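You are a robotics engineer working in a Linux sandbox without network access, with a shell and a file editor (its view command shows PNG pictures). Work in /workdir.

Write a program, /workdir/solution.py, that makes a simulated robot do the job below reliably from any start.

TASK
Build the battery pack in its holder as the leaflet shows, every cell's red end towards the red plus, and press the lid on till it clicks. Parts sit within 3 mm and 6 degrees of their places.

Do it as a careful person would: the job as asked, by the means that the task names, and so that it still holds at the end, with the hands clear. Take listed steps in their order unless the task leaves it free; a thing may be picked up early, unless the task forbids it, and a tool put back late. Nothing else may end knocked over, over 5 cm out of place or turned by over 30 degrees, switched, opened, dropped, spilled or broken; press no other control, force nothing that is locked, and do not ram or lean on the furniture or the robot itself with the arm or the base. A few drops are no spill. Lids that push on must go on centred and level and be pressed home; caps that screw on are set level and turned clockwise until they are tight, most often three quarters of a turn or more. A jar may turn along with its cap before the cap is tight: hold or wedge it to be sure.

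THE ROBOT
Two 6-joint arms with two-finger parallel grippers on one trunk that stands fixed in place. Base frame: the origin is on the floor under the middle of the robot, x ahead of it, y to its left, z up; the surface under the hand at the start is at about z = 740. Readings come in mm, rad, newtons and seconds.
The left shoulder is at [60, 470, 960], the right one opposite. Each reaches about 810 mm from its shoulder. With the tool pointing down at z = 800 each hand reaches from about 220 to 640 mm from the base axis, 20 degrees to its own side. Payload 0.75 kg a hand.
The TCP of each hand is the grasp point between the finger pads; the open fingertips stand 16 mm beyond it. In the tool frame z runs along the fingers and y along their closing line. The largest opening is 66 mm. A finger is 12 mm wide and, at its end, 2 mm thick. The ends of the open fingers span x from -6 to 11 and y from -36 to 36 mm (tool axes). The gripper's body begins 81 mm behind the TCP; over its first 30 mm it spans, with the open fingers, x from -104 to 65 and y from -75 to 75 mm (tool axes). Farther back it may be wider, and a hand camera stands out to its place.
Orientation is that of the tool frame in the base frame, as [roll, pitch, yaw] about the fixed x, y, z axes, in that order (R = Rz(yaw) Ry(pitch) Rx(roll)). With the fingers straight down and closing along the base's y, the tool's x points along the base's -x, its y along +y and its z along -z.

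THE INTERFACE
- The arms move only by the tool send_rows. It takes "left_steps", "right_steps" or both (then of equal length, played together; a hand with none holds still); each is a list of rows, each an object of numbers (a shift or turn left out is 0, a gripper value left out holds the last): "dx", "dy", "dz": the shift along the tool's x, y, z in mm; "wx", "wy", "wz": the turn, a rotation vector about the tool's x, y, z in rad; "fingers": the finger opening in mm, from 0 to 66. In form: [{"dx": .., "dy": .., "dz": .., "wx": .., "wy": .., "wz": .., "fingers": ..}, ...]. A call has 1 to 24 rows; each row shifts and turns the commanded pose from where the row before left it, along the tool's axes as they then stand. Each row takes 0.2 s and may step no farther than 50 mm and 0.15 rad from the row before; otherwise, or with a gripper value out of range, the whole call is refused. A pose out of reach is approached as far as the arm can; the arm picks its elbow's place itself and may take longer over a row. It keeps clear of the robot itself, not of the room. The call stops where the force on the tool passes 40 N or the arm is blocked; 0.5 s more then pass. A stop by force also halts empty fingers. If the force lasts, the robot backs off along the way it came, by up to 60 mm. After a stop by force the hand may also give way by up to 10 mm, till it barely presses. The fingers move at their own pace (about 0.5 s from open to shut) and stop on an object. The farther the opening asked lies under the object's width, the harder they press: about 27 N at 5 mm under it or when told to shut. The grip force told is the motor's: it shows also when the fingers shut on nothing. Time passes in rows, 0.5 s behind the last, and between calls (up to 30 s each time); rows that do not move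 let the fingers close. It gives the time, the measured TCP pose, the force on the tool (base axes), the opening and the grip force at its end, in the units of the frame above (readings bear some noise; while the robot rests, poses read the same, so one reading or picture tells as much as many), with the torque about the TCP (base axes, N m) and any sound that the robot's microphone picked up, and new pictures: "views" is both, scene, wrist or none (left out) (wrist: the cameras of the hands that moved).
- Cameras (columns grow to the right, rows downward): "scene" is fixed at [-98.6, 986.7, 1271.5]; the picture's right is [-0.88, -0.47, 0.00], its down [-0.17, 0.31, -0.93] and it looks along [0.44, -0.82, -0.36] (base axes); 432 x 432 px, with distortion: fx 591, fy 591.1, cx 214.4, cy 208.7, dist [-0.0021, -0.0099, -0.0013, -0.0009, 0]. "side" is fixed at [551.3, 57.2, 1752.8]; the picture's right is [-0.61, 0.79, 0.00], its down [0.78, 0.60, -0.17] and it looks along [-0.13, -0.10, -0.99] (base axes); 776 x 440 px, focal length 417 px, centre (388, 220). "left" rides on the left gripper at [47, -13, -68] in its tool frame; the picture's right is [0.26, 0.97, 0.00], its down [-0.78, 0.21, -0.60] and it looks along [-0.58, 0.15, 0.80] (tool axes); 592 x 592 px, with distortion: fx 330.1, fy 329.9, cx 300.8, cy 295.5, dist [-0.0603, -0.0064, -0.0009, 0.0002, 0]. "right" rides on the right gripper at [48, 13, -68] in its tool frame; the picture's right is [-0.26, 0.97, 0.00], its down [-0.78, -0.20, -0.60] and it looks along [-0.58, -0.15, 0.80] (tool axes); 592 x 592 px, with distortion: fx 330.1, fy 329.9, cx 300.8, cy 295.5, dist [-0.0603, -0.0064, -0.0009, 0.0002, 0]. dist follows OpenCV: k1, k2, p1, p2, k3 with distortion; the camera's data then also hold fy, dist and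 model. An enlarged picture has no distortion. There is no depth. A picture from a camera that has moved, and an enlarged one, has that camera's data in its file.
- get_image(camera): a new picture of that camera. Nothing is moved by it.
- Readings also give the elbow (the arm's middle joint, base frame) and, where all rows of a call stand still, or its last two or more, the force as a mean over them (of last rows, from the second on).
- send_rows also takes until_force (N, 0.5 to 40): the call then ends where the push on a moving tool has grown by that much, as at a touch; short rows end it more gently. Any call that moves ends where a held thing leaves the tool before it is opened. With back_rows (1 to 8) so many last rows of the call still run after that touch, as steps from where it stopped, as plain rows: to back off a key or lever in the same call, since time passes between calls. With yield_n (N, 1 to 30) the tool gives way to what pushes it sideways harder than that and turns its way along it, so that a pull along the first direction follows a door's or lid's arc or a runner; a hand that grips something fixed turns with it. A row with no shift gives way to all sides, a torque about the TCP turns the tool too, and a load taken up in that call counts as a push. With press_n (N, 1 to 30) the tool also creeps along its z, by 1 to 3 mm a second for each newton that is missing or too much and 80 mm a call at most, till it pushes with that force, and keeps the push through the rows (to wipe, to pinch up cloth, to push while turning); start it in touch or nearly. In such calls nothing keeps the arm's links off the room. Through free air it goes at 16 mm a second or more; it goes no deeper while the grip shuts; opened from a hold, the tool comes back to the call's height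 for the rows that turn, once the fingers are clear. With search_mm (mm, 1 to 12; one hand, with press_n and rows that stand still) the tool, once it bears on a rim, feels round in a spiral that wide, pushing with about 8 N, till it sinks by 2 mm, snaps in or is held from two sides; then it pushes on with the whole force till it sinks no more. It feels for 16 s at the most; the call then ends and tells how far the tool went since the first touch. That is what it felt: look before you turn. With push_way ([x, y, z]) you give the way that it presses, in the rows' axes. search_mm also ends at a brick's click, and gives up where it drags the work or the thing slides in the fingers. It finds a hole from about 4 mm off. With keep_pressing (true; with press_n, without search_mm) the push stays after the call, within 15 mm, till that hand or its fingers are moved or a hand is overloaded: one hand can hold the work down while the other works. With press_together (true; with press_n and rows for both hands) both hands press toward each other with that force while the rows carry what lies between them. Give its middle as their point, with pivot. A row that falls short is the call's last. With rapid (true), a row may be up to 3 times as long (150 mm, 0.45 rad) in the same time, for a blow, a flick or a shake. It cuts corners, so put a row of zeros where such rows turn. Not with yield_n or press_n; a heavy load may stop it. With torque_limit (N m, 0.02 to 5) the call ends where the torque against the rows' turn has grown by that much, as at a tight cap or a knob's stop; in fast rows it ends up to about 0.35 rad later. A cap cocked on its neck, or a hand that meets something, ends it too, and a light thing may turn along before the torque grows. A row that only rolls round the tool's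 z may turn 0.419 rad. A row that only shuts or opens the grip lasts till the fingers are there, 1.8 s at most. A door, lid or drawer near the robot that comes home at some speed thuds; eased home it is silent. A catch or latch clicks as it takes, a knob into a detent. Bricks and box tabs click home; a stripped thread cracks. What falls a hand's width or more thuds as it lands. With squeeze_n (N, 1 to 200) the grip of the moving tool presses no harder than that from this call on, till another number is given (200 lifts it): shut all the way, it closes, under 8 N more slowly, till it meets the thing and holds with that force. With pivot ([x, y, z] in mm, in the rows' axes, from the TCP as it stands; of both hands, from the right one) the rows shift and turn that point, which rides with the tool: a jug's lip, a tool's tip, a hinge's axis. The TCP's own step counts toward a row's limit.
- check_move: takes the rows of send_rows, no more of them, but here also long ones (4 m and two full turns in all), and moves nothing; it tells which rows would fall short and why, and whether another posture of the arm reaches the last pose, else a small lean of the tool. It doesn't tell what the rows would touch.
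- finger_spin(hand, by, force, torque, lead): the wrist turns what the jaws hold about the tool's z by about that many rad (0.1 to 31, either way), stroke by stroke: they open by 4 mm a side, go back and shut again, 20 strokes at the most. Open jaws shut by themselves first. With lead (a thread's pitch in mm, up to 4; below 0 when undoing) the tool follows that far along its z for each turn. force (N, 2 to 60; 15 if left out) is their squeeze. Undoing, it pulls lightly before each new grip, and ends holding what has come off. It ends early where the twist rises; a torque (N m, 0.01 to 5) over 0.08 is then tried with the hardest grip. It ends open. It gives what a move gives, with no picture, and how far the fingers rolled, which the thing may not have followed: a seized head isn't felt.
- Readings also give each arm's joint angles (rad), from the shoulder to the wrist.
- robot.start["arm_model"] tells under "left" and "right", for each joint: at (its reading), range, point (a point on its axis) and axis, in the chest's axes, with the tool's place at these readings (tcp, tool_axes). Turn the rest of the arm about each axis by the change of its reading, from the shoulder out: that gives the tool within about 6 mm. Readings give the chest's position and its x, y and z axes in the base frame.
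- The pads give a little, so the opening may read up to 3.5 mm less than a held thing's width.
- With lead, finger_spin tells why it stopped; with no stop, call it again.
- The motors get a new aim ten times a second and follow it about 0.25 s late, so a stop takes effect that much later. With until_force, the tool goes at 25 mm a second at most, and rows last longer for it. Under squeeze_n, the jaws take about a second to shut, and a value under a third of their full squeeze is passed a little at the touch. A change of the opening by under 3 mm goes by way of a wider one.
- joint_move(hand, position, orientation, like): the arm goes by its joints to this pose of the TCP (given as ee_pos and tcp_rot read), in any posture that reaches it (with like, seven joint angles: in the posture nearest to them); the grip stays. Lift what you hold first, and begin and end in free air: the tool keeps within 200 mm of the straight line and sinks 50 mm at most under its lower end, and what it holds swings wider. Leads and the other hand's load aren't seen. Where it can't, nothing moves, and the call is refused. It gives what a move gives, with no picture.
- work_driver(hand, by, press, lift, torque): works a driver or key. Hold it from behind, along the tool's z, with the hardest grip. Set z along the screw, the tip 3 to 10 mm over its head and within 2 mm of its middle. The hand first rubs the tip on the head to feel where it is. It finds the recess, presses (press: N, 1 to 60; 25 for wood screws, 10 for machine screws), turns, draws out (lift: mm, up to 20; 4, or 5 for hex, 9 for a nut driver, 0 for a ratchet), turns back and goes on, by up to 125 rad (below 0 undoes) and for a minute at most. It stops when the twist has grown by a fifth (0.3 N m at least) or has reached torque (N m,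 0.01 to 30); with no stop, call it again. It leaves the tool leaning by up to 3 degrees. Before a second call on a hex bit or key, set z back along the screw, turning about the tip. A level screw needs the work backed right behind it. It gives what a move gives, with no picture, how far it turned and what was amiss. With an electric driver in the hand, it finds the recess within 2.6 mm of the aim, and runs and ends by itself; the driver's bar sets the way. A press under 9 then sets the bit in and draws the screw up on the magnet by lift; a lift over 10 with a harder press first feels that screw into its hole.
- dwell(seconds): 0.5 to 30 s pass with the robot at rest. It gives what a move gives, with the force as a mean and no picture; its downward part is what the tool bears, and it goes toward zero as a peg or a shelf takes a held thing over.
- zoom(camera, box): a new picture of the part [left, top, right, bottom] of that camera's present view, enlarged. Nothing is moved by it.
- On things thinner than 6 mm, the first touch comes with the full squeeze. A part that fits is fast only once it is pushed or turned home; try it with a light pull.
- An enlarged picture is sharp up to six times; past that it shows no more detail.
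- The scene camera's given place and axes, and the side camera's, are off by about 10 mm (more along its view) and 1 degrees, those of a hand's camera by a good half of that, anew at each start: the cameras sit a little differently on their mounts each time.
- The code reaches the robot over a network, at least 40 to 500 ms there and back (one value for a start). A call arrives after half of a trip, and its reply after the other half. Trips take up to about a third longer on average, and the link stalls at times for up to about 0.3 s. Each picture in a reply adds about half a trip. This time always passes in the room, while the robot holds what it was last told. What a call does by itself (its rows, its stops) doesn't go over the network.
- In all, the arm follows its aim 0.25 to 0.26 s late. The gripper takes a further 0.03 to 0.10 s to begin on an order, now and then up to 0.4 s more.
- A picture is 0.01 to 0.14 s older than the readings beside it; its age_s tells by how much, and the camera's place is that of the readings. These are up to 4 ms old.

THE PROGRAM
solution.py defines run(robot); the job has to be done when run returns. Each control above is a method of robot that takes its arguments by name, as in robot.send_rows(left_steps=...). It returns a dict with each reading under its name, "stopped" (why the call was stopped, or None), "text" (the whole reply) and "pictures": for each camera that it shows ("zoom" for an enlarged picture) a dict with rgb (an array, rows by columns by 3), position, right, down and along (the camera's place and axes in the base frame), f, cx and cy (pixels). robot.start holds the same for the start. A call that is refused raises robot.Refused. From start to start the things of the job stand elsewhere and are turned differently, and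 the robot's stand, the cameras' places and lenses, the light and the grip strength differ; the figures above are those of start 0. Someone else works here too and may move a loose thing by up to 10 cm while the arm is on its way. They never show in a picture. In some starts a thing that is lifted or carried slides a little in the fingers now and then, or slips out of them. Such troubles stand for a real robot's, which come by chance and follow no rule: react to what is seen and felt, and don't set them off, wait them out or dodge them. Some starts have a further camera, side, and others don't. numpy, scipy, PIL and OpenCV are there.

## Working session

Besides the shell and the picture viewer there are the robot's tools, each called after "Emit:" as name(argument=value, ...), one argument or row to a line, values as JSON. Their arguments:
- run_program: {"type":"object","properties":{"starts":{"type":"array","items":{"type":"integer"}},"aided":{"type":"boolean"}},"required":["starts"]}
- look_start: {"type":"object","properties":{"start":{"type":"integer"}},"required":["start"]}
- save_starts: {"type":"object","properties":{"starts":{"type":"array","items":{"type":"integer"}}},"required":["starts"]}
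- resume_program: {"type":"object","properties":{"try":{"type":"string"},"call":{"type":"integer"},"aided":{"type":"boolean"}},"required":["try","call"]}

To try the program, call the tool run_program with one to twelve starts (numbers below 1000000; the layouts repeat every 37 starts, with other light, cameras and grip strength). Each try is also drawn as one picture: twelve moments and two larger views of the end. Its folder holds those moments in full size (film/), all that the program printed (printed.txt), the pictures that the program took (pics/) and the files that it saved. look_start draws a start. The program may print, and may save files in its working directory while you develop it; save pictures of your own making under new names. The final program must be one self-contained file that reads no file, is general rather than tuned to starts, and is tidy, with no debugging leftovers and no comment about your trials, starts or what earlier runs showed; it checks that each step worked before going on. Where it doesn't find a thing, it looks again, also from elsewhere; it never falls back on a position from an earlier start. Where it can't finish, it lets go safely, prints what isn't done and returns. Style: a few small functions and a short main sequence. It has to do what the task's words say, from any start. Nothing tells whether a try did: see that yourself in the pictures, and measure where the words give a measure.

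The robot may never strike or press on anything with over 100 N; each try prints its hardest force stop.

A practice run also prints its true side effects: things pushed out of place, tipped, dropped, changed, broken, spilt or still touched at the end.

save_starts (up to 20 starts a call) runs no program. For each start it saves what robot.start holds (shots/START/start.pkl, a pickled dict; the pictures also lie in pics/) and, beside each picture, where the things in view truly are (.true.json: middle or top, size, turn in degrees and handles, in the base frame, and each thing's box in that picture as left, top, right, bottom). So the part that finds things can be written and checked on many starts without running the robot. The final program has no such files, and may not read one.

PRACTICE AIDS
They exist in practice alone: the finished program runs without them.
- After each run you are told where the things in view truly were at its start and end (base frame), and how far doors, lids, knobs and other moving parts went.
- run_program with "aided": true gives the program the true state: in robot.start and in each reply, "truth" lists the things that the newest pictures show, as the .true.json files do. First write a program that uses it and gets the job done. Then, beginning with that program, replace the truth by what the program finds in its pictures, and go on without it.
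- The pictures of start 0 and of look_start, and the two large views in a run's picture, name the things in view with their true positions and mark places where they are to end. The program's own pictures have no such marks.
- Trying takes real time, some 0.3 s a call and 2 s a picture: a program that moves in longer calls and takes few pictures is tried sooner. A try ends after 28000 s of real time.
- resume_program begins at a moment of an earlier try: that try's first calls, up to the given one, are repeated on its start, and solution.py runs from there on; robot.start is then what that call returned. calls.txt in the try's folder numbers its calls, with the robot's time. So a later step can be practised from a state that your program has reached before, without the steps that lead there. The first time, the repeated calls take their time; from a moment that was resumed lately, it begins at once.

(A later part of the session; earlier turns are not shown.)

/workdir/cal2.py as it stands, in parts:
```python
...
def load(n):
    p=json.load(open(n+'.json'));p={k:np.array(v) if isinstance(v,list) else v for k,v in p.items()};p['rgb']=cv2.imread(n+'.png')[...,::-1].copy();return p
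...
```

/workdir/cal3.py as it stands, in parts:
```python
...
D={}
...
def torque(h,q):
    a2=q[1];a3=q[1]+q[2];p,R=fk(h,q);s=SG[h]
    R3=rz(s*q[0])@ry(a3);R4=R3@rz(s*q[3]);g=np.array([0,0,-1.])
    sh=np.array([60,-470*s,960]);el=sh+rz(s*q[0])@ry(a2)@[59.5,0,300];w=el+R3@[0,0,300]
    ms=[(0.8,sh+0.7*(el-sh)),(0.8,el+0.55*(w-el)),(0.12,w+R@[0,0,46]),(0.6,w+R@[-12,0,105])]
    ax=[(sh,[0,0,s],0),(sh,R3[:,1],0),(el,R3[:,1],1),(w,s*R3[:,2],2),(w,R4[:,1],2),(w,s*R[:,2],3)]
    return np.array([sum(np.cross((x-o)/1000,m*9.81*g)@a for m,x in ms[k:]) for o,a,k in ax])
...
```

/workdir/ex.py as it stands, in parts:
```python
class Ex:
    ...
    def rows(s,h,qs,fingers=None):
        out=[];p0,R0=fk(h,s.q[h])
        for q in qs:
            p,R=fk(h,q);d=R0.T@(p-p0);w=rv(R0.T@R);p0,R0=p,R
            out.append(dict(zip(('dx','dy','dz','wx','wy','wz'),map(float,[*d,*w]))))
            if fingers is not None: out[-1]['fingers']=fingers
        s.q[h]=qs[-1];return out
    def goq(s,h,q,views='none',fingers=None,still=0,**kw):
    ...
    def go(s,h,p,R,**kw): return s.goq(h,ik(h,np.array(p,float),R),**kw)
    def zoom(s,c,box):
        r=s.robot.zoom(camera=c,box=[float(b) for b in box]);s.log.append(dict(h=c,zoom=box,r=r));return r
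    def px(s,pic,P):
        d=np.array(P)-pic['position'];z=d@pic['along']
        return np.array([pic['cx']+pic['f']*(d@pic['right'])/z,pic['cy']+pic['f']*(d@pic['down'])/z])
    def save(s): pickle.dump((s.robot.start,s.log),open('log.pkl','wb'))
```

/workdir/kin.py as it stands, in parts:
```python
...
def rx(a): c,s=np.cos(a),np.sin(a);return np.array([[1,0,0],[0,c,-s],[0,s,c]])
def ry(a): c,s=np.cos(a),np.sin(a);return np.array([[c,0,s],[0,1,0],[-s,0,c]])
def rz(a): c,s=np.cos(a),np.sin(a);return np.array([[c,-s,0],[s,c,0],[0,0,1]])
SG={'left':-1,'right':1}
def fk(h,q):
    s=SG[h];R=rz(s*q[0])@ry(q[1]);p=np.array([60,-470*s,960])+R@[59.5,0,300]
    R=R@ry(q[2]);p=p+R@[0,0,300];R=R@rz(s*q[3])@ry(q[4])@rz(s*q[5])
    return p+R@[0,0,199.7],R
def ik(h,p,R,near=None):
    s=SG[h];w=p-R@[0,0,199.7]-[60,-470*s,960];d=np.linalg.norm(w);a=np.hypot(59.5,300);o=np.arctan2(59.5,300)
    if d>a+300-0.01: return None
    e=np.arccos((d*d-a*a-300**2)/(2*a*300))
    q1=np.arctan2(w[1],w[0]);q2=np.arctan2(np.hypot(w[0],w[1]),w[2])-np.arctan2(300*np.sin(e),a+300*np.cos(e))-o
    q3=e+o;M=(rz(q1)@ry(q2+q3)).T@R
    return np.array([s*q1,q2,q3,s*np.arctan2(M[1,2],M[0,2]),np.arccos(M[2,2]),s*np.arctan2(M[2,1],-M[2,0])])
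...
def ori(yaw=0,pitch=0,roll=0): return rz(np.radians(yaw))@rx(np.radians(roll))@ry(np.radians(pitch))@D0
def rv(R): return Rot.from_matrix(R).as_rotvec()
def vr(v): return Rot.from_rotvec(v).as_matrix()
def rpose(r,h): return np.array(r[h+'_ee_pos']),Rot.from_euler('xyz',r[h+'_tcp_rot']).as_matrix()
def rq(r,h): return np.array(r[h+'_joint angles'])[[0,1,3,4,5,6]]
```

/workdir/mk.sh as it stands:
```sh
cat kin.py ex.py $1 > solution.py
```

```bash
cd /workdir; cat > cal4.py <<'E'
from cal3 import *
for key,L in D.items():
    h=key[1];tc=np.mean([d['tc'] for d in L],0);Rc=Rot.from_matrix([d['Rc'] for d in L]).mean().as_matrix()
    if key==(19,'left'):
        for d in L: print((d['tc']-tc),rv(Rc.T@d['Rc'])*1000,d['q'],d['p']['age_s'],d['e']*1000)
    for mode in ('ee','q','cam'):
      for d in L: d['q2']=ik(h,*rpose(d['l']['r'],h)) if mode=='ee' else rq(d['l']['r'],h) if mode=='q' else d['q']
      def res(x,use,full=False):
        out=[];S=np.array(L[0]['S'])+x[:3];RS=vr(x[3:6]/1000)@rz(np.radians(L[0]['yaw']))
        for d in L:
            q=d['q2']+x[12:18]/1000+use[0]*x[18:24]*d['tau']/1000+use[1]*x[24:30]*d['dir']/1000
            p,R=fk(h,q);c=p+R@(tc+x[6:9]);C=R@vr(x[9:12]/1000)@Rc
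            cc=S+RS@(d['c']+[27,-18,2]);CC=RS@d['R']
            w=rv(C@CC.T);out.append(np.r_[c+np.cross(w,S-cc)-cc,w*200])
        out=np.array(out)
        return out if full else np.r_[out.ravel(),x[:3]/3,x[3:5]/.3,x[5]/10,x[6:9]/20,x[9:30]/200]
      for use in([0,0],[1,1]):
        f=least_squares(res,np.zeros(30),args=(use,));x=f.x
        print(key,mode,use,res(x,use,1).std(0),x[:3],x[18:30] if use[0] else '')
E
python3 cal4.py
```

```text
(10, 'left') ee [0, 0] [0.15 0.28 0.33 0.4  0.5  0.19] [-0.3   2.7   0.92] 
(10, 'left') ee [1, 1] [0.15 0.3  0.32 0.38 0.5  0.17] [-0.29  2.68  0.53] [ 0.   -0.13  0.03  3.02 -0.87  3.67 -0.09  0.05  0.1   0.05 -0.04 -0.37]
(10, 'left') q [0, 0] [0.38 0.42 0.48 0.42 0.47 0.24] [-0.56  3.23  1.15] 
(10, 'left') q [1, 1] [0.36 0.39 0.46 0.42 0.47 0.24] [-0.39  2.87  0.61] [  0.    -0.15   1.47   1.15   4.8  -10.05   0.18  -0.13   0.     0.66   0.34   0.74]
(10, 'left') cam [0, 0] [0.18 0.18 0.38 0.38 0.5  0.14] [-0.46  2.33  0.43] 
(10, 'left') cam [1, 1] [0.16 0.19 0.34 0.35 0.5  0.11] [-0.56  2.47  0.27] [-0.   -0.06  0.63  4.07 -0.03 22.4  -0.13 -0.18 -0.29  0.3  -0.14 -0.14]
(10, 'right') ee [0, 0] [0.28 0.32 0.37 0.34 0.51 0.17] [6.45 6.76 0.56] 
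(10, 'right') ee [1, 1] [0.21 0.3  0.31 0.36 0.49 0.11] [6.25 6.49 1.7 ] [  0.    -0.27   6.14  -5.73 -11.44  11.31  -0.27   0.42   0.17  -0.01  -0.1    0.49]
(10, 'right') q [0, 0] [0.53 0.38 0.37 0.32 0.54 0.19] [6.44 6.59 0.72] 
(10, 'right') q [1, 1] [0.33 0.31 0.23 0.33 0.48 0.19] [6.38 6.67 1.49] [ -0.    -0.96  11.87  -7.53 -14.2    5.48  -0.38   0.75   0.69  -0.3   -0.08  -0.45]
(10, 'right') cam [0, 0] [0.25 0.25 0.31 0.28 0.52 0.13] [6.85 7.84 0.75] 
(10, 'right') cam [1, 1] [0.2  0.24 0.24 0.34 0.5  0.1 ] [6.65 7.53 1.71] [  0.    -0.2    5.5   -3.79 -10.14  11.71  -0.18   0.24  -0.09  -0.09  -0.19   0.26]
[ 0.67 -0.15 -0.02] [0.88 0.86 0.94] [ 0.88  0.46  1.38  0.19  1.17 -2.57] 0.034 [ 0.78 10.07  9.52  1.3  -1.33 -3.75]
[0.6  0.55 0.  ] [-0.52  0.94  1.23] [ 0.79  0.76  0.92  0.36  1.63 -2.33] 0.018 [ 0.14 10.08 -7.19  1.69  7.99  7.49]
[ 0.72  0.69 -0.15] [1.01 0.   2.06] [ 0.9   0.83  0.74  0.29  1.73 -2.32] 0.045 [  4.99  13.54 -11.91  -1.53   7.81   2.2 ]
[ 0.75  0.35 -0.23] [1.11 2.25 0.85] [ 1.11  0.83  1.    0.01  1.4  -2.23] 0.049 [  1.   -28.53  -0.02   5.68   5.85   1.19]
[ 0.37  0.59 -0.29] [-0.65  0.31  2.2 ] [ 0.88  0.56  1.34  0.31  1.32 -2.12] 0.019 [ -1.35 -22.36   3.37   4.83  -3.19   3.03]
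[ 0.68  0.53 -0.09] [0.62 1.98 0.5 ] [ 1.22  0.47  1.41 -0.13  1.15 -2.08] 0.035 [ -2.48 -30.47  13.73   9.58  -5.86  -9.12]
[0.52 0.51 0.18] [1.69 0.75 0.09] [ 1.33  0.47  1.65 -0.4   0.87 -1.91] 0.029 [ -3.94 -15.38   4.52  11.24  -5.22 -12.99]
[ 0.17  0.56 -0.06] [ 0.88  1.84 -0.27] [ 1.07  0.42  1.57  0.04  1.06 -1.9 ] 0.022 [ -7.34 -20.46 -12.93   7.74   8.26  -0.19]
[ 0.11  0.72 -0.02] [-0.71  2.09 -0.79] [ 1.47  0.69  1.25 -0.58  1.39 -1.61] 0.039 [ 0.5   0.55  6.45  4.52 -4.96  0.48]
[ 0.13  0.69 -0.  ] [0.88 0.5  0.36] [ 1.21  0.27  1.72 -0.25  0.92 -1.56] 0.032 [ -5.54 -24.82  11.17  14.49  -8.07  -5.66]
[-0.1   0.97 -0.21] [0.1  1.41 1.34] [ 1.42  0.59  1.19 -0.41  1.45 -1.34] 0.036 [  3.19   9.53 -16.96   8.47  13.77   0.22]
[-0.35  0.45  0.26] [-2.69 -1.8   0.2 ] [ 0.82  0.48  1.44  0.49  1.22 -1.04] 0.017 [  0.31 -26.2   12.24   4.63  -4.21   2.85]
[-0.59  0.32  0.04] [-1.87 -0.11 -0.95] [ 1.01  0.76  1.08  0.18  1.38 -0.89] 0.034 [  3.51  10.33 -13.38   3.28  11.82  -0.05]
[-0.36  0.04  0.15] [-1.69  1.58 -0.41] [ 1.04  0.24  1.76  0.1   0.85 -0.68] 0.047 [  0.67 -13.34  -1.06   4.81  -0.2    0.19]
[-0.99 -0.27 -0.25] [-2.69 -0.9  -0.27] [ 1.01  0.59  1.26  0.19  1.3  -0.26] 0.025 [ -3.38 -21.95  -0.81   0.49  -0.56   3.16]
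[-0.39 -0.58  0.39] [-1.31  0.11 -0.25] [ 1.32  0.24  1.88 -0.35  0.66  0.27] 0.028 [  0.45 -15.56   0.56   8.68  -4.75  -4.81]
[-0.54 -0.79  0.09] [-0.67 -3.87 -1.8 ] [0.91 0.78 0.85 0.3  1.53 0.68] 0.019 [-5.61  5.91  4.35  6.8   0.76 -3.98]
[-0.59 -0.79 -0.03] [-0.83 -3.33 -1.07] [0.97 0.97 0.6  0.26 1.73 0.69] 0.046 [ 0.86  3.38  8.13 -1.43 -0.85 -3.97]
[-0.54 -1.11  0.19] [ 1.37 -1.86 -1.84] [ 1.2   0.73  1.09 -0.14  1.31  0.96] 0.04 [  1.27 -33.83  12.62   0.8   -6.37   3.03]
[-0.47 -1.22 -0.15] [ 1.23 -1.91 -1.52] [ 1.34  0.68  1.25 -0.39  1.23  1.37] 0.044 [  0.3  -33.69  14.85   6.95 -10.58  -2.25]
[-0.46 -1.32 -0.23] [ 0.53 -0.29 -1.85] [ 1.4   0.64  1.25 -0.41  1.31  1.41] 0.048 [  3.19 -22.24  -4.71   5.67  10.94  -1.93]
[ 0.68 -0.73  0.42] [ 3.34 -0.55  1.23] [0.76 0.43 1.66 0.66 0.85 2.01] 0.041 [ 1.06 10.43 -8.98 -6.55  6.51 12.66]
(19, 'left') ee [0, 0] [0.46 0.79 0.73 0.33 0.43 0.26] [-3.48  7.    0.62] 
(19, 'left') ee [1, 1] [0.5  0.73 0.75 0.37 0.38 0.27] [-3.15  6.32 -0.26] [-0.   -0.2  -7.3   2.53  3.15 30.73  0.18 -0.28  0.01  0.75 -0.2  -0.16]
(19, 'left') q [0, 0] [0.56 0.92 0.83 0.39 0.48 0.21] [-3.53  6.99  0.57] 
(19, 'left') q [1, 1] [0.58 0.87 0.84 0.43 0.43 0.19] [-3.23  6.35 -0.32] [-0.   -0.18 -6.47  3.62  2.63 33.69  0.14 -0.49 -0.22  0.89 -0.46 -0.47]
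(19, 'left') cam [0, 0] [0.52 0.81 0.79 0.34 0.43 0.18] [-3.2   6.19 -0.39] 
(19, 'left') cam [1, 1] [0.54 0.78 0.76 0.36 0.37 0.22] [-3.03  5.86 -1.28] [-0.   -0.2  -5.43  5.18  1.4  22.39  0.34 -0.42 -0.02  0.93 -0.03 -0.32]
(19, 'right') ee [0, 0] [0.19 0.23 0.31 0.29 0.45 0.14] [3.05 3.21 0.82] 
(19, 'right') ee [1, 1] [0.17 0.22 0.25 0.31 0.43 0.15] [2.89 2.87 1.31] [-0.   -0.    4.19 -0.61 -2.01  1.86  0.04  0.19  0.04  0.15  0.09  0.04]
(19, 'right') q [0, 0] [0.32 0.4  0.49 0.24 0.46 0.22] [3.14 3.14 0.73] 
(19, 'right') q [1, 1] [0.32 0.37 0.46 0.26 0.45 0.23] [2.97 2.86 1.11] [-0.    0.16  3.92 -1.75  0.14 10.28 -0.   -0.29 -0.13 -0.19  0.13 -0.49]
(19, 'right') cam [0, 0] [0.16 0.25 0.32 0.23 0.46 0.12] [3.39 4.18 1.81] 
(19, 'right') cam [1, 1] [0.17 0.24 0.27 0.24 0.42 0.15] [3.23 3.84 2.41] [-0.    0.07  2.52 -1.42 -1.68 12.56  0.17  0.25  0.01  0.15  0.12 -0.33]
(21, 'left') ee [0, 0] [0.3  0.34 0.37 0.25 0.5  0.18] [4.03 0.93 2.44] 
(21, 'left') ee [1, 1] [0.32 0.31 0.32 0.28 0.46 0.17] [3.75 1.37 2.36] [-0.   -0.21  1.94  4.03 -3.81 -2.2   0.15  0.33  0.03  0.3  -0.07  0.03]
(21, 'left') q [0, 0] [0.34 0.42 0.53 0.31 0.48 0.18] [4.11 0.89 1.92] 
(21, 'left') q [1, 1] [0.35 0.39 0.5  0.31 0.44 0.18] [3.8  1.41 2.26] [-0.   -0.11  2.36  2.31 -4.77 -1.27  0.28  0.26 -0.15  0.27 -0.53  0.52]
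(21, 'left') cam [0, 0] [0.26 0.38 0.38 0.28 0.49 0.15] [3.93 1.43 1.48] 
(21, 'left') cam [1, 1] [0.28 0.37 0.36 0.31 0.45 0.13] [3.71 1.79 1.36] [-0.   -0.09  1.38  3.32 -1.04 14.22  0.11  0.3   0.1   0.22  0.12  0.31]
(21, 'right') ee [0, 0] [0.35 0.44 0.72 0.15 0.51 0.17] [3.57 3.71 1.84] 
(21, 'right') ee [1, 1] [0.29 0.47 0.69 0.23 0.5  0.15] [2.87 2.83 2.75] [  0.    -0.16  15.51  -0.86 -18.28   0.79  -0.46   0.46   0.05  -0.65  -0.39  11.94]
(21, 'right') q [0, 0] [0.37 0.67 0.79 0.27 0.6  0.18] [3.47 3.56 1.61] 
(21, 'right') q [1, 1] [0.33 0.6  0.76 0.35 0.56 0.14] [2.59 2.42 2.96] [  0.     0.13  12.89  -1.82 -23.01 -10.95  -0.25   0.35   0.24  -1.01  -0.2   12.4 ]
(21, 'right') cam [0, 0] [0.3  0.38 0.7  0.16 0.51 0.14] [2.81 2.59 2.09] 
(21, 'right') cam [1, 1] [0.28 0.39 0.66 0.23 0.48 0.13] [2.26 1.89 2.83] [  0.    -0.14  13.31  -0.67 -15.62   6.57  -0.36   0.36   0.09  -0.63  -0.5   11.44]
```

```bash
cd /workdir
cat > fr.py <<'E'
from cal3 import *
np.set_printoptions(precision=1)
for s in(10,19,21):
  st,L=pickle.load(open(f'runs/008_start{s}/log.pkl','rb'))
  for h in SG:
    l=[x for x in L if x['h']==h]
    E=np.array([ik(h,*rpose(x['r'],h))-x['q'] for x in l])*1000;dq=np.array([x['q']-x['q0'] for x in l]);T=np.array([torque(h,x['q']) for x in l]);V=dq/np.array([x['n']*.2 for x in l])[:,None]
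    o=[]
    for j in range(6):
        k=abs(dq[:,j])>0.07
        A=np.c_[np.sign(dq[k,j]),T[k,j] if j in(1,2,3,4) else np.ones(k.sum()),V[k,j]];c=np.linalg.lstsq(A,E[k,j],rcond=None)[0]
        o.append(f'{c}+-{(A@c-E[k,j]).std():.1f}')
    print(s,h[0],' '.join(o))
print(T.mean(0),T.std(0))
E
python3 fr.py
```

```text
10 l [-3.4  0.4  2.5]+-1.7 [-19.    1.2   4.6]+-7.9 [-7.3 -0.7  8.7]+-8.9 [-5.9 -4.1 17.2]+-5.2 [-4.3 -0.4  4.6]+-6.0 [-5.7  4.9  7.6]+-4.4
10 r [-2.4  1.2 -3.5]+-2.0 [-17.6   2.3  -4.7]+-5.5 [-3.7 -1.3 -0.2]+-10.6 [-11.5 -16.8  23.9]+-5.3 [ 2.1 24.3 -4.3]+-6.2 [-0.5  2.9 -5. ]+-5.2
19 l [-4.4 -0.9 13.8]+-4.2 [-17.3   0.8   4. ]+-6.0 [-10.4   0.7   7.5]+-8.9 [-7.1  4.5 20.6]+-5.2 [-5.7  6.2  3.2]+-6.1 [ 1.1 -2.3  1.4]+-5.7
19 r [-3.7 -0.2  6.2]+-2.3 [-15.3   2.2  -4. ]+-6.0 [ 3.  -1.4 -5.5]+-12.2 [-9.9 17.6 33.8]+-4.7 [ 2.   5.3 -5.7]+-8.0 [-3.4  3.3  4.3]+-4.4
21 l [-2.4  0.8  1.8]+-1.6 [-17.    0.8   0.8]+-5.1 [-5.3 -0.1  1. ]+-6.4 [-7.4 -6.  20.4]+-4.2 [-1.2 25.7 -0.8]+-4.8 [-2.5  2.2  1. ]+-4.8
21 r [-0.4  1.  -6.5]+-1.6 [-17.3   1.8  -0.2]+-5.3 [-7.  -1.2  3.6]+-7.5 [ -6.6 -23.2   8.5]+-4.1 [-4.2 -2.3  1.1]+-4.1 [ 0.5  1.3 -6.9]+-5.3
[ 0.   7.6  3.4  0.1  0.1 -0. ] [0.  1.3 0.1 0.2 0.1 0. ]
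```

```bash
cd /workdir; cat > e1.py <<'E'
def run(robot):
    import os
    e=Ex(robot);rng=np.random.default_rng(1);h='left';log=[]
    dl=np.array([3.5,17,7,6,4,3])/1000;b=np.array([0,10,-3,0,0,0])/1000
    def now(): return ik(h,*rpose(e.r,h))
    def send(qs,tag,**kw):
        q0=now();e.r=robot.send_rows(left_steps=e.rows(h,qs));log.append(dict(tag=tag,q0=q0,qs=np.array(qs),q=now(),t=e.r['t'],F=e.r['left_force'],M=e.r['left_moment'],st=e.r['stopped'],**kw))
    e.go('right',[300,-380,980],ori())
    for p,R in(([400,200,830],ori()),([530,40,830],ori(180,0)@ry(np.radians(-30))),([555,10,820],ori(180,0)@ry(np.radians(-35)))):
        p=np.array(p,float);q=ik(h,p,R);e.goq(h,q-b,still=3);print(q)
        for k in range(3): send([e.q[h]],'hold')
        for k in range(14):
            d=rng.normal(size=3);t=p+d/np.linalg.norm(d)*rng.choice([1,3,6]);q=ik(h,t,R)
            if q is None: continue
            for it in range(2):
                dq=q-now();sg=np.clip(dq/0.0007,-1,1)
                send([q-b+dl*sg]*(2+k%2)+[q-b],'fine',tgt=q)
                err=fk(h,now())[0]-t;print(k,it,err.round(1),((now()-q)*1000).round(1),e.r['stopped'])
    pickle.dump(log,open('log.pkl','wb'))
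    print(' '*2100)
E
sh mk.sh e1.py
```

```text
(no output)
```

Emit:
run_program(
  starts=[10],
)

```text
start 10: the program crashed; ended at 42 s after 33 calls; force stops 0; side effects: none; picture: runs/009_start10/film.png
truly, at the start (base frame, mm): grey pack shell middle [304.0, 13.0, 746.0], turned -98.0 degrees; nickel contact plate middle [397.0, 302.0, 755.0], turned -96.0 degrees; nickel contact plate middle [393.0, 262.0, 755.0], turned -96.0 degrees; nickel contact plate middle [388.0, 222.0, 755.0], turned -96.0 degrees; nickel contact plate middle [384.0, 183.0, 755.0], turned -96.0 degrees; green guard board middle [445.0, 236.0, 755.0], turned -96.0 degrees; blue pack connector middle [509.0, 307.0, 749.0], turned -103.0 degrees; white thermal cutout middle [300.0, 163.0, 748.0], turned 25.0 degrees; lithium cell middle [353.0, -204.0, 755.0], turned -95.0 degrees; lithium cell middle [345.0, -288.0, 755.0], turned 85.0 degrees; lithium cell middle [390.0, -208.0, 755.0], turned -95.0 degrees; lithium cell middle [383.0, -291.0, 755.0], turned -95.0 degrees; lithium cell middle [428.0, -211.0, 755.0], turned 85.0 degrees; lithium cell middle [420.0, -295.0, 755.0], turned -95.0 degrees; lithium cell middle [466.0, -215.0, 755.0], turned 85.0 degrees; lithium cell middle [458.0, -298.0, 755.0], turned -95.0 degrees
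truly, at the end (base frame, mm): grey pack shell middle [304.0, 13.0, 746.0], turned -98.0 degrees; nickel contact plate middle [397.0, 302.0, 755.0], turned -96.0 degrees; nickel contact plate middle [393.0, 262.0, 755.0], turned -96.0 degrees; nickel contact plate middle [388.0, 222.0, 755.0], turned -96.0 degrees; nickel contact plate middle [384.0, 183.0, 755.0], turned -96.0 degrees; green guard board middle [445.0, 236.0, 755.0], turned -96.0 degrees; blue pack connector middle [509.0, 307.0, 749.0], turned -103.0 degrees; white thermal cutout middle [300.0, 163.0, 748.0], turned 25.0 degrees; lithium cell middle [353.0, -204.0, 755.0], turned -95.0 degrees; lithium cell middle [345.0, -288.0, 755.0], turned 85.0 degrees; lithium cell middle [390.0, -208.0, 755.0], turned -95.0 degrees; lithium cell middle [383.0, -291.0, 755.0], turned -95.0 degrees; lithium cell middle [428.0, -211.0, 755.0], turned 85.0 degrees; lithium cell middle [420.0, -295.0, 755.0], turned -95.0 degrees; lithium cell middle [466.0, -215.0, 755.0], turned 85.0 degrees; lithium cell middle [458.0, -298.0, 755.0], turned -95.0 degrees
right err [ 4.  9. -3.  1.  6.  5.] dq [-196. -316.  520.    2. -214. -194.] F [10.1, 4.6, 2.8] None
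left err [  4.  27. -17.   1.  15.   3.] dq [-273.  -22.  672.   -0. -670. -271.] F [10.5, -10.1, -5.0] None
[ 0.67114384  0.4663317   1.71306182 -0.          0.96219913  0.67114384]
0 0 [0.2 0.  0.5] [-2.5 -0.4 -1.4  5.7  2.  -7.3] None
0 1 [-1.7  1.1 -0.8] [-1.5 -0.8  4.6  4.8  2.  -4.6] None
1 0 [-1.2 -0.1  3.5] [ -0.3 -12.1   7.2   5.8  -1.3  -3.1] None
1 1 [-0.4 -0.5  3.9] [ 0.4 -9.5  1.   2.9  4.2 -0.9] None
2 0 [-0.9  0.2 -0.6] [-1.1  0.5  1.4  5.2  1.1 -4.6] None
2 1 [-1.6 -0.5 -0.3] [ 1.5 -0.8  2.5  4.5  0.5 -1.6] None
3 0 [-0.9 -1.4  4.2] [  3.2 -11.5   3.2   1.5   0.9   3.9] None
3 1 [-0.7 -1.5  4.4] [  1.7 -11.8   3.1   5.    0.3   4.5] None
4 0 [-1.9 -0.6 -0.5] [ 1.2 -1.2  4.   7.2 -1.1 -4.6] None
4 1 [-0.9 -0.5  0.3] [ 1.4  0.2 -1.7  2.5  5.   1.5] None
5 0 [-0.4 -0.7  1.8] [ 1.  -5.   1.6  1.9 -0.4 -0.7] None
5 1 [ 0.  -0.1  1.3] [-1.4 -4.9  3.4  3.8 -3.6  2. ] None
6 0 [-1.4  0.2 -0.4] [-0.4 -0.9  3.4  5.3  0.5 -5. ] None
6 1 [-0.4 -0.7 -0.2] [-1.2 -0.6  2.1  7.8 -3.9 -7.3] None
7 0 [-1.6 -0.7  2.1] [ 2.7 -9.6  8.3  2.2 -5.3  0.7] None
7 1 [-0.1 -0.7  3.5] [-1.1 -7.9 -0.5  6.3  4.2 -3.1] None
8 0 [-0.6 -1.8  3.8] [ 1.6 -9.   0.4  6.6  1.7  3.5] None
8 1 [ 0.9 -2.1  3.8] [ 0.3 -8.4 -0.6  5.8 -3.6 -4.6] None
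9 0 [-0.8  0.6  0.8] [-1.4 -6.8  8.7  3.9 -6.9 -0. ] None
9 1 [-2.  -0.3  0.9] [ 0.8 -6.4  7.5  6.9 -3.  -1.5] None
10 0 [-0.8 -1.2  4.7] [  1.  -12.5   3.2   5.9   1.6  -0.8] None
10 1 [ 0.  -0.1  4.1] [ -2.1 -10.8   2.6   5.7   1.9  -1.8] None
11 0 [-0.2 -0.6  1.8] [ 0.1 -3.9 -0.4  3.4  2.1 -0.3] None
11 1 [-1.3 -0.8  1. ] [ 0.7 -4.2  3.4  6.8 -1.1  0.4] None
12 0 [-0.7 -0.8  3.8] [  0.8 -10.3   2.7   4.6   1.8   3.8] None
12 1 [ 0.1 -0.   3.8] [ -2.1 -10.3   2.7   5.6   1.2  -4.7] None
13 0 [-2.   0.4 -1.6] [ 0.3  1.   4.6  4.7  0.2 -0.8] None
13 1 [-0.4 -1.   0.9] [ 0.9 -4.5  4.2  4.  -6.2  2.2] None
Traceback (most recent call last):
  File "solution.py", line 62, in run
    p=np.array(p,float);q=ik(h,p,R);e.goq(h,q-b,still=3);print(q)
                                            ~^~
TypeError: unsupported operand type(s) for -: 'NoneType' and 'float'
```

```bash
cd /workdir; cat runs/009_start10/printed.txt | cut -c1-120
```

```text
right err [ 4.  9. -3.  1.  6.  5.] dq [-196. -316.  520.    2. -214. -194.] F [10.1, 4.6, 2.8] None
left err [  4.  27. -17.   1.  15.   3.] dq [-273.  -22.  672.   -0. -670. -271.] F [10.5, -10.1, -5.0] None
[ 0.67114384  0.4663317   1.71306182 -0.          0.96219913  0.67114384]
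0 0 [0.2 0.  0.5] [-2.5 -0.4 -1.4  5.7  2.  -7.3] None
0 1 [-1.7  1.1 -0.8] [-1.5 -0.8  4.6  4.8  2.  -4.6] None
1 0 [-1.2 -0.1  3.5] [ -0.3 -12.1   7.2   5.8  -1.3  -3.1] None
1 1 [-0.4 -0.5  3.9] [ 0.4 -9.5  1.   2.9  4.2 -0.9] None
2 0 [-0.9  0.2 -0.6] [-1.1  0.5  1.4  5.2  1.1 -4.6] None
2 1 [-1.6 -0.5 -0.3] [ 1.5 -0.8  2.5  4.5  0.5 -1.6] None
3 0 [-0.9 -1.4  4.2] [  3.2 -11.5   3.2   1.5   0.9   3.9] None
3 1 [-0.7 -1.5  4.4] [  1.7 -11.8   3.1   5.    0.3   4.5] None
4 0 [-1.9 -0.6 -0.5] [ 1.2 -1.2  4.   7.2 -1.1 -4.6] None
4 1 [-0.9 -0.5  0.3] [ 1.4  0.2 -1.7  2.5  5.   1.5] None
5 0 [-0.4 -0.7  1.8] [ 1.  -5.   1.6  1.9 -0.4 -0.7] None
5 1 [ 0.  -0.1  1.3] [-1.4 -4.9  3.4  3.8 -3.6  2. ] None
6 0 [-1.4  0.2 -0.4] [-0.4 -0.9  3.4  5.3  0.5 -5. ] None
6 1 [-0.4 -0.7 -0.2] [-1.2 -0.6  2.1  7.8 -3.9 -7.3] None
7 0 [-1.6 -0.7  2.1] [ 2.7 -9.6  8.3  2.2 -5.3  0.7] None
7 1 [-0.1 -0.7  3.5] [-1.1 -7.9 -0.5  6.3  4.2 -3.1] None
8 0 [-0.6 -1.8  3.8] [ 1.6 -9.   0.4  6.6  1.7  3.5] None
8 1 [ 0.9 -2.1  3.8] [ 0.3 -8.4 -0.6  5.8 -3.6 -4.6] None
9 0 [-0.8  0.6  0.8] [-1.4 -6.8  8.7  3.9 -6.9 -0. ] None
9 1 [-2.  -0.3  0.9] [ 0.8 -6.4  7.5  6.9 -3.  -1.5] None
10 0 [-0.8 -1.2  4.7] [  1.  -12.5   3.2   5.9   1.6  -0.8] None
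10 1 [ 0.  -0.1  4.1] [ -2.1 -10.8   2.6   5.7   1.9  -1.8] None
11 0 [-0.2 -0.6  1.8] [ 0.1 -3.9 -0.4  3.4  2.1 -0.3] None
11 1 [-1.3 -0.8  1. ] [ 0.7 -4.2  3.4  6.8 -1.1  0.4] None
12 0 [-0.7 -0.8  3.8] [  0.8 -10.3   2.7   4.6   1.8   3.8] None
12 1 [ 0.1 -0.   3.8] [ -2.1 -10.3   2.7   5.6   1.2  -4.7] None
13 0 [-2.   0.4 -1.6] [ 0.3  1.   4.6  4.7  0.2 -0.8] None
13 1 [-0.4 -1.   0.9] [ 0.9 -4.5  4.2  4.  -6.2  2.2] None
Traceback (most recent call last):
  File "solution.py", line 62, in run
    p=np.array(p,float);q=ik(h,p,R);e.goq(h,q-b,still=3);print(q)
                                            ~^~
TypeError: unsupported operand type(s) for -: 'NoneType' and 'float'
```

```bash
cd /workdir; cat > e1.py <<'E'
def run(robot):
    e=Ex(robot);rng=np.random.default_rng(1);h='left';log=[]
    def now(): return ik(h,*rpose(e.r,h))
    def send(qs,tag,**kw):
        q0=now();e.r=robot.send_rows(left_steps=e.rows(h,qs));log.append(dict(tag=tag,q0=q0,qs=np.array(qs),q=now(),qr=rq(e.r,h),t=e.r['t'],F=e.r['left_force'],M=e.r['left_moment'],st=e.r['stopped'],**kw))
    e.go('right',[300,-380,980],ori())
    for p,R in(([400,200,830],ori()),([530,30,820],ry(np.radians(-30))@ori(180))):
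        p=np.array(p,float);q=ik(h,p,R);e.goq(h,q,still=3);print(q)
        u=np.array([1,-1,1,1,-1,1])/1000
        for sg in(1,-1):
            send([e.q[h]+sg*u*12*k for k in(1,2,3,4)]+[e.q[h]+sg*u*48],'run')
            for st,n in((0,1),(1,1),(1,1),(1,1),(1,1),(1,1),(1,1),(3,1),(3,1),(3,1),(6,1),(6,3),(12,1),(12,3),(20,1)):
                send([e.q[h]+sg*u*st]*n,'step')
    pickle.dump(log,open('log.pkl','wb'))
    R=ry(np.radians(-30))@ori(180)
    for x in(540,550,556,560,564,568,572,576):
        q=ik(h,np.array([x,30,820.]),R)
        if q is not None: e.goq(h,q,still=2);print(q[2],(rpose(e.r,h)[0]-[x,30,820]).round(1))
E
sh mk.sh e1.py
```

```text
(no output)
```

Emit:
run_program(
  starts=[10],
)

```text
start 10: the program ran to its end; ended at 74 s after 75 calls; force stops 0; side effects: none; picture: runs/010_start10/film.png
truly, at the start (base frame, mm): grey pack shell middle [304.0, 13.0, 746.0], turned -98.0 degrees; nickel contact plate middle [397.0, 302.0, 755.0], turned -96.0 degrees; nickel contact plate middle [393.0, 262.0, 755.0], turned -96.0 degrees; nickel contact plate middle [388.0, 222.0, 755.0], turned -96.0 degrees; nickel contact plate middle [384.0, 183.0, 755.0], turned -96.0 degrees; green guard board middle [445.0, 236.0, 755.0], turned -96.0 degrees; blue pack connector middle [509.0, 307.0, 749.0], turned -103.0 degrees; white thermal cutout middle [300.0, 163.0, 748.0], turned 25.0 degrees; lithium cell middle [353.0, -204.0, 755.0], turned -95.0 degrees; lithium cell middle [345.0, -288.0, 755.0], turned 85.0 degrees; lithium cell middle [390.0, -208.0, 755.0], turned -95.0 degrees; lithium cell middle [383.0, -291.0, 755.0], turned -95.0 degrees; lithium cell middle [428.0, -211.0, 755.0], turned 85.0 degrees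; lithium cell middle [420.0, -295.0, 755.0], turned -95.0 degrees; lithium cell middle [466.0, -215.0, 755.0], turned 85.0 degrees; lithium cell middle [458.0, -298.0, 755.0], turned -95.0 degrees
truly, at the end (base frame, mm): grey pack shell middle [304.0, 13.0, 746.0], turned -98.0 degrees; nickel contact plate middle [397.0, 302.0, 755.0], turned -96.0 degrees; nickel contact plate middle [393.0, 262.0, 755.0], turned -96.0 degrees; nickel contact plate middle [388.0, 222.0, 755.0], turned -96.0 degrees; nickel contact plate middle [384.0, 183.0, 755.0], turned -96.0 degrees; green guard board middle [445.0, 236.0, 755.0], turned -96.0 degrees; blue pack connector middle [509.0, 307.0, 749.0], turned -103.0 degrees; white thermal cutout middle [300.0, 163.0, 748.0], turned 25.0 degrees; lithium cell middle [353.0, -204.0, 755.0], turned -95.0 degrees; lithium cell middle [345.0, -288.0, 755.0], turned 85.0 degrees; lithium cell middle [390.0, -208.0, 755.0], turned -95.0 degrees; lithium cell middle [383.0, -291.0, 755.0], turned -95.0 degrees; lithium cell middle [428.0, -211.0, 755.0], turned 85.0 degrees; lithium cell middle [420.0, -295.0, 755.0], turned -95.0 degrees; lithium cell middle [466.0, -215.0, 755.0], turned 85.0 degrees; lithium cell middle [458.0, -298.0, 755.0], turned -95.0 degrees
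right err [ 3. 10. -5.  1.  7.  3.] dq [-196. -316.  520.    2. -214. -194.] F [10.1, 4.5, 2.9] None
left err [  3.  17. -15.  -1.  14.   7.] dq [-273.  -12.  669.   -0. -670. -271.] F [8.6, -8.5, -3.2] None
[ 0.67114384  0.4663317   1.71306182 -0.          0.96219913  0.67114384]
left err [  0.  -2. -12.   4.   9.   4.] dq [  200.   539.  -886.  -470.    44. -2748.] F [-7.6, 10.1, 2.8] None
[ 0.87140407  1.00535503  0.82691838 -0.4699208   1.00651372 -2.0764703 ]
left err [  3. -12.   4.   3.  -0.  -1.] dq [-13.  37. -73.  14.  27. -32.] F [-16.8, 21.2, 1.5] None
0.7539155739975412 [-1.1 -2.2  6.1]
left err [ 0. -6. -3.  4. -0. -4.] dq [-13.  43. -85.  14.  33. -34.] F [-18.9, 19.7, 2.1] None
0.6687446442117405 [ 0.5 -1.6  4.9]
left err [  2. -13.  10.   2.  -5.   0.] dq [ -8.  30. -60.   9.  24. -22.] F [-18.7, 21.9, 2.1] None
0.6087531928448919 [-0.9 -1.7  5.2]
left err [  3.  -3. -12.   5.   9.  -5.] dq [ -5.  23. -46.   6.  19. -16.] F [-18.9, 20.5, 2.0] None
0.5631097720806227 [-0.8 -2.7  5.6]
left err [  2.  -0. -19.   6.  13.  -7.] dq [ -5.  26. -52.   7.  22. -17.] F [-18.0, 20.4, 2.3] None
0.5106970505998102 [-0.4 -2.5  6. ]
left err [  2.  -3. -13.   4.   7.  -5.] dq [ -5.  32. -63.   7.  27. -19.] F [-17.7, 18.6, 1.9] None
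0.4473248758365918 [-0.3 -2.6  6.2]
left err [  2. -38.   9.   2.  -2.   1.] dq [ -5.  43. -86.   9.  38. -23.] F [-14.8, 14.4, 6.8] None
0.3608264939621313 [ 1.2 -4.2 22.1]
```

```bash
cd /workdir; python3 -c "
from kin import *
np.set_printoptions(precision=1,suppress=True,linewidth=170)
L=pickle.load(open('runs/010_start10/log.pkl','rb'))
for a,l in zip(L[:1]+L,L): print(round((l['qs'][-1]-a['qs'][-1])[0]*1000),len(l['qs']),(l['q']-l['qs'][-1])*1000,((l['qr']-l['qs'][-1])*1000).round().astype(int))
"
```

```text
0 5 [-5.2 21.  -7.5  2.8  7.2 -3.6] [-5 22 -7  3  8 -5]
0 1 [-5.  20.8 -7.1  2.8  7.1 -3.4] [-5 20 -7  3  8 -5]
1 1 [-5.2 20.8 -7.2  1.8  8.1 -3.6] [-4 21 -8  2  9 -4]
1 1 [-5.1 21.7 -8.4  0.7  9.4 -3.4] [-5 22 -9  1 10 -4]
1 1 [-4.5 22.5 -8.9 -0.1  7.2 -3.1] [-5 23 -8  0  9 -3]
1 1 [-2.2 23.  -8.6 -1.3  7.2  1.3] [-2 22 -9 -1 10  0]
1 1 [-1.9 22.9 -8.9  2.2  8.  -1. ] [ -1  23 -10   3  11  -1]
1 1 [ -3.2  24.4 -11.2   8.3  10.4  -7.3] [ -2  24 -11   7  10  -6]
3 1 [-3.6 23.1 -9.2  3.   5.9 -5.7] [-4 24 -9  4  6 -9]
3 1 [-2.7 23.8 -8.5  1.9  6.1 -7. ] [-3 23 -8  1  7 -7]
3 1 [ 1.5 24.1 -9.7 -2.8  8.4  7.1] [  1  25 -10  -2  10   4]
6 1 [-1.4 20.8 -7.3 -0.4  6.2 -1. ] [-2 22 -7 -1  6 -2]
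6 3 [ -1.9  25.6 -12.9   0.   11.1   1.6] [ -2  24 -11   2  12  -1]
12 1 [-1.4 21.7 -8.  -2.9  6.2  4.8] [-1 22 -8 -3  6  3]
12 3 [-4.  18.9 -2.2  1.7  0.8 -1.7] [-4 19 -2  2  1 -2]
20 1 [-2.5 24.7 -8.9 -4.   5.6 -0.7] [ -3  25 -10  -4   7  -1]
-48 5 [  3.1 -13.7   5.9   7.5  -8.3   1.5] [  2 -15   7  11  -8  -2]
0 1 [  2.2 -14.9   7.8   9.5 -11.7   0.1] [  2 -15   7  11  -8  -2]
-1 1 [ -0.2 -15.7   8.5  10.9 -12.4  -2.5] [  1 -16   8  10  -9  -4]
-1 1 [  0.6 -16.5   9.2  11.9 -13.3  -1.7] [  2 -15   7  11 -10  -3]
-1 1 [  1.3 -15.1   5.4   2.8  -7.1   2.4] [  3 -16   6   2  -6   5]
-1 1 [  2.7 -15.6   5.8   0.9  -7.5   6.5] [  2 -15   5   3  -7   4]
-1 1 [  3.3 -16.6   6.8   1.9  -8.5   7.1] [  3 -16   6   4  -8   5]
-1 1 [  1.9 -17.3   6.    2.9  -4.9   6. ] [  2 -17   7   5  -7   4]
-3 1 [  1.4 -19.7   9.    7.8  -5.8  -2.5] [  2 -20   9   8  -5  -2]
-3 1 [  1.6 -19.2   9.7   9.9  -7.9   0.3] [  1 -20  10  11  -8  -2]
-3 1 [  4.  -18.9   8.5   3.7  -4.6   6.5] [  4 -19   9   3  -4   4]
-6 1 [  1.4 -19.2   9.9   9.9  -7.4  -3.1] [  2 -18  10   9  -6  -4]
-6 3 [  2.9 -16.    6.    4.8  -3.1   3.2] [  2 -15   6   7  -2   2]
-12 1 [  2.7 -16.8   7.8   8.1  -3.2   0.6] [  2 -17   7  10  -3  -1]
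-12 3 [  3.1 -19.5  15.4   6.8 -10.    1.8] [  4 -20  18   8 -12   0]
-20 1 [  5.5 -15.3  11.1  10.   -8.9   7.3] [  6 -14  11  10  -7   6]
248 5 [ -1.2  43.1 -15.9  -0.2   9.   -1.3] [ -1  43 -16   0   8  -4]
0 1 [ -1.3  42.9 -16.3   1.4   9.6  -1.6] [ -1  43 -16   1   8  -4]
1 1 [ -2.3  43.6 -17.4   0.5  10.9  -2.8] [ -2  44 -17   0   9  -5]
1 1 [ -0.2  42.2 -15.3  -0.6  10.7  -0.8] [  1  43 -15  -1  10  -2]
1 1 [  0.3  40.3 -12.6  -2.6  11.9   1.2] [  1  41 -14  -2  11  -1]
1 1 [-0.5 36.9 -4.6 -1.5  4.5  4.4] [ 0 37 -5 -3  3  3]
1 1 [-1.4 37.2 -4.2 -2.7  4.9  3.8] [-1 36 -4 -4  4  4]
1 1 [-2.3 37.4 -4.7 -3.7  6.2  2.8] [-2 37 -3 -5  5  3]
3 1 [ -3.6  41.5 -12.1  -3.9   8.7  -0.5] [-3 40 -8 -6  5  0]
3 1 [-1.4 40.7 -9.3 -7.7  7.1  2.1] [ -1  41 -11  -9   8   2]
3 1 [-3.5 37.6 -7.8 -0.5 -0.1  0.8] [-4 39 -9 -1  0  1]
6 1 [ -1.4  39.5 -12.   -5.6   7.7   2.5] [ -1  40 -11  -6   6   0]
6 3 [-1.9 35.4 -4.9 -5.9  6.   4.7] [-2 35 -3 -8  3  6]
12 1 [-1.1 33.1  2.  -7.9  1.2  1.9] [  0  35   1 -10   2   3]
12 3 [-1.4 31.2  1.7 -1.3  1.5  0.4] [-1 31  4 -3  0  1]
20 1 [-1.6 33.1  2.1 -5.5 -0.2  1.2] [ 0 34  0 -5  0  0]
-48 5 [ 3.9 -5.7 -4.4  0.9  5.7  9.1] [ 4 -7 -3  1  5  7]
0 1 [ 3.7 -5.4 -4.9  1.1  5.9  8.8] [ 4 -5 -4  1  5  7]
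-1 1 [ 2.6 -8.  -0.4  2.   2.7  9.4] [ 3 -6 -3  2  4  8]
-1 1 [ 3.1 -8.  -1.1  2.8  3.7  9. ] [ 4 -7 -2  3  3  7]
-1 1 [ 1.4 -8.3 -1.2  4.9  2.   6.9] [ 2 -8 -1  4  2  6]
-1 1 [ 1.6 -8.6 -1.   6.1  1.9  5.3] [ 3 -9  0  5  1  5]
-1 1 [ 2.1 -8.9 -2.2  8.3  3.4  4.8] [  4 -10   1   6   1   6]
-1 1 [ 3.6 -6.2 -9.7  0.7 11.2  5.4] [ 5 -6 -7 -2  7  6]
-3 1 [ 2.2 -8.2 -7.4  4.5  4.8  5.8] [ 2 -9 -4  1  4  9]
-3 1 [  3.3 -11.6   1.8   3.4   5.1   7.3] [  4 -11   2   1   5   6]
-3 1 [  2.9 -14.4   5.5   3.8   1.2   9.7] [  3 -14   4   4   2   9]
-6 1 [  2.8 -16.2  12.6   4.2  -5.4   6.3] [  2 -14  11   5  -4   5]
-6 3 [  2.1 -18.   12.5   3.2  -6.2   7.6] [  3 -19  16   0  -8   9]
-12 1 [ 2.7 -9.5  1.4  5.8  1.3  0.9] [  3 -10   3   5  -1   0]
-12 3 [  2.9 -13.8   4.5   2.8   2.    6.7] [  4 -15   6   1   1   7]
-20 1 [  4.2 -10.9  -0.6   6.8   4.   -0.1] [  3 -12   2   6   0   1]
```

```bash
cd /workdir; cat > fr2.py <<'E'
from kin import *
np.set_printoptions(precision=1,suppress=True,linewidth=170)
L=pickle.load(open('runs/010_start10/log.pkl','rb'))
st=pickle.load(open('shots/10/start.pkl','rb'));h='left'
p0,R0=fk(h,rq(st,h));m=st['arm_model'][h]
for name,(p1,R1) in dict(same=(p0,R0),ee=rpose(st,h),model=(np.array(m['tcp'])+[0,0,960],np.array(m['tool_axes']).T)).items():
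 for rn,rf in dict(none=lambda R:R,rpy=lambda R:Rot.from_euler('xyz',Rot.from_matrix(R).as_euler('xyz').round(2)).as_matrix(),rv=lambda R:vr(rv(R).round(2)),mat=lambda R:Rot.from_matrix(R.round(2)).as_matrix()).items():
  for pn,pf in dict(none=lambda p:p,mm=lambda p:p.round()).items():
    E=[]
    for l in L:
        p,R=fk(h,l['qs'][-1]);p,R=p1+R1@R0.T@(p-p0),R1@R0.T@R
        E.append(l['q']-ik(h,pf(p),rf(R)))
    E=np.array(E).reshape(4,16,6)*1000
    print(name,rn,pn,(E-E.mean(1,keepdims=True)).reshape(-1,6).std(0))
E
python3 fr2.py
```

```text
same none none [1.3 2.9 4.7 2.8 3.3 3.1]
same none mm [1.4 3.1 5.  2.9 3.4 3.2]
same rpy none [1.8 3.8 7.  4.6 6.4 5.3]
same rpy mm [1.9 3.9 7.  4.6 6.3 5.4]
same rv none [1.5 3.4 5.8 4.2 4.7 5.2]
same rv mm [1.6 3.6 6.2 4.3 4.9 5.3]
same mat none [1.6 3.4 5.9 4.2 4.7 4.3]
same mat mm [1.7 3.6 6.  4.2 4.7 4.4]
ee none none [1.3 2.9 4.7 2.8 3.3 3.1]
ee none mm [1.4 2.9 4.8 2.8 3.5 3.1]
ee rpy none [1.6 3.3 5.8 4.2 5.6 5.5]
ee rpy mm [1.6 3.4 6.2 4.2 6.  5.4]
ee rv none [1.3 3.3 5.7 3.3 5.  4.7]
ee rv mm [1.4 3.2 5.6 3.3 5.1 4.6]
ee mat none [1.4 3.3 5.5 4.1 4.4 4.3]
ee mat mm [1.5 3.4 5.8 4.1 4.7 4.4]
model none none [1.3 2.9 4.7 2.8 3.3 3.1]
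model none mm [1.4 3.  4.8 2.8 3.3 3.3]
model rpy none [1.7 3.6 6.4 4.5 6.1 5.6]
model rpy mm [1.7 3.6 6.3 4.5 5.9 5.5]
model rv none [1.4 3.4 5.7 3.6 5.  4.9]
model rv mm [1.4 3.4 5.7 3.7 4.9 5. ]
model mat none [1.5 3.3 5.7 4.1 4.6 4.4]
model mat mm [1.6 3.5 5.8 4.  4.6 4.4]
```

```bash
cd /workdir
cat > e1.py <<'E'
def run(robot):
    e=Ex(robot);rng=np.random.default_rng(0)
    S=np.array([322,24,746.]);H=np.array([450,40,745.])
    def view(h,P,dist,R,zs=(),fingers=None):
        cam=np.array([47,13*SG[h],-68.]);d=np.array([-0.2,-0.1*SG[h],0.97])
        p=np.array(P)-R@(cam+d*dist);q=ik(h,p,R)
        if q is None or p[2]<790 or q[2]<.42: print('skip',P,dist,p);return
        e.goq(h,q,views='wrist',still=4,fingers=fingers);pic=e.r['pictures'][h]
        for Z,w in zs:
            c=e.px(pic,Z);z=(np.array(Z)-pic['position'])@pic['along'];hw=min(w/2*pic['f']/z,295);c=np.clip(c,hw,591-hw)
            e.zoom(h,[c[0]-hw,c[1]-hw,c[0]+hw,c[1]+hw])
    e.go('right',[300,-380,980],ori());h='left'
    Z=[(S+[20,-75,0],100),(S+[20,0,0],100),(S+[20,75,0],100)]
    view(h,S,220,ori(0,0),Z);view(h,S,220,ori(0,-20),Z);view(h,S,220,ori(-90,10));view(h,S,230,ry(-.1)@ori(180),Z);view(h,S,230,rx(.4)@ori(90),Z);view(h,S,220,rx(-.3)@ori(-90),Z);view(h,S,250,ry(-.5)@ori(160))
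    Z=[(H+[0,-95,0],140),(H+[0,95,0],140)]
    view(h,H,250,ry(-.3)@ori(180),Z);view(h,H,220,ry(-.3)@ori(0),Z);view(h,H,240,rx(-.3)@ori(-90),Z)
    K=np.array([340,290,755.]);Z=[(K,180),(K+[-15,-20,0],80),(K+[38,0,0],120)]
    view(h,K,190,ori(0,10),Z);view(h,K,190,ori(90),Z);view(h,K,190,ori(180),Z)
    for K in ([427,322,749],[282,179,748]):
        for y in(0,90,180): view(h,K,160,ori(y),[(K,60)])
    K=[610,260,750]
    view(h,K,240,ry(-.5)@ori(170),[(K,260)]);view(h,K,200,ry(-.4)@ori(0),[(K,260)]);view(h,K,200,rx(-.2)@ry(-.3)@ori(-90),[(K,260)])
    for h in SG:
        for o in(66,40,20,3,66):
            e.go(h,[300,-SG[h]*560,800] if h=='left' else [450,40,800],ori() if h=='left' else rx(.3)@ori(),fingers=o,views='wrist',still=4)
            if o in(66,20):e.zoom(h,[120,100,470,450])
        e.go(h,[300,-SG[h]*380,980],ori())
    view(h,S,220,ori(0,0));view(h,S,220,ori(0,-20));view(h,S,220,ori(90,10));view(h,S,230,ry(-.1)@ori(180));view(h,S,230,rx(-.4)@ori(-90));view(h,S,220,rx(.3)@ori(90));view(h,S,250,ry(-.5)@ori(200))
    K=np.array([460,-220,755.]);Z=[(K,240),(K+[-30,40,0],100)]
    view(h,K,230,ori(0,10),Z);view(h,K,200,ori(90),Z);view(h,K,200,rx(.3)@ori(-90),Z)
    e.save()
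E
sed -i "s/        print(h,'err'.*/        if s.r['stopped']: print(s.r['stopped'])/" ex.py; sh mk.sh e1.py
```

```text
(no output)
```

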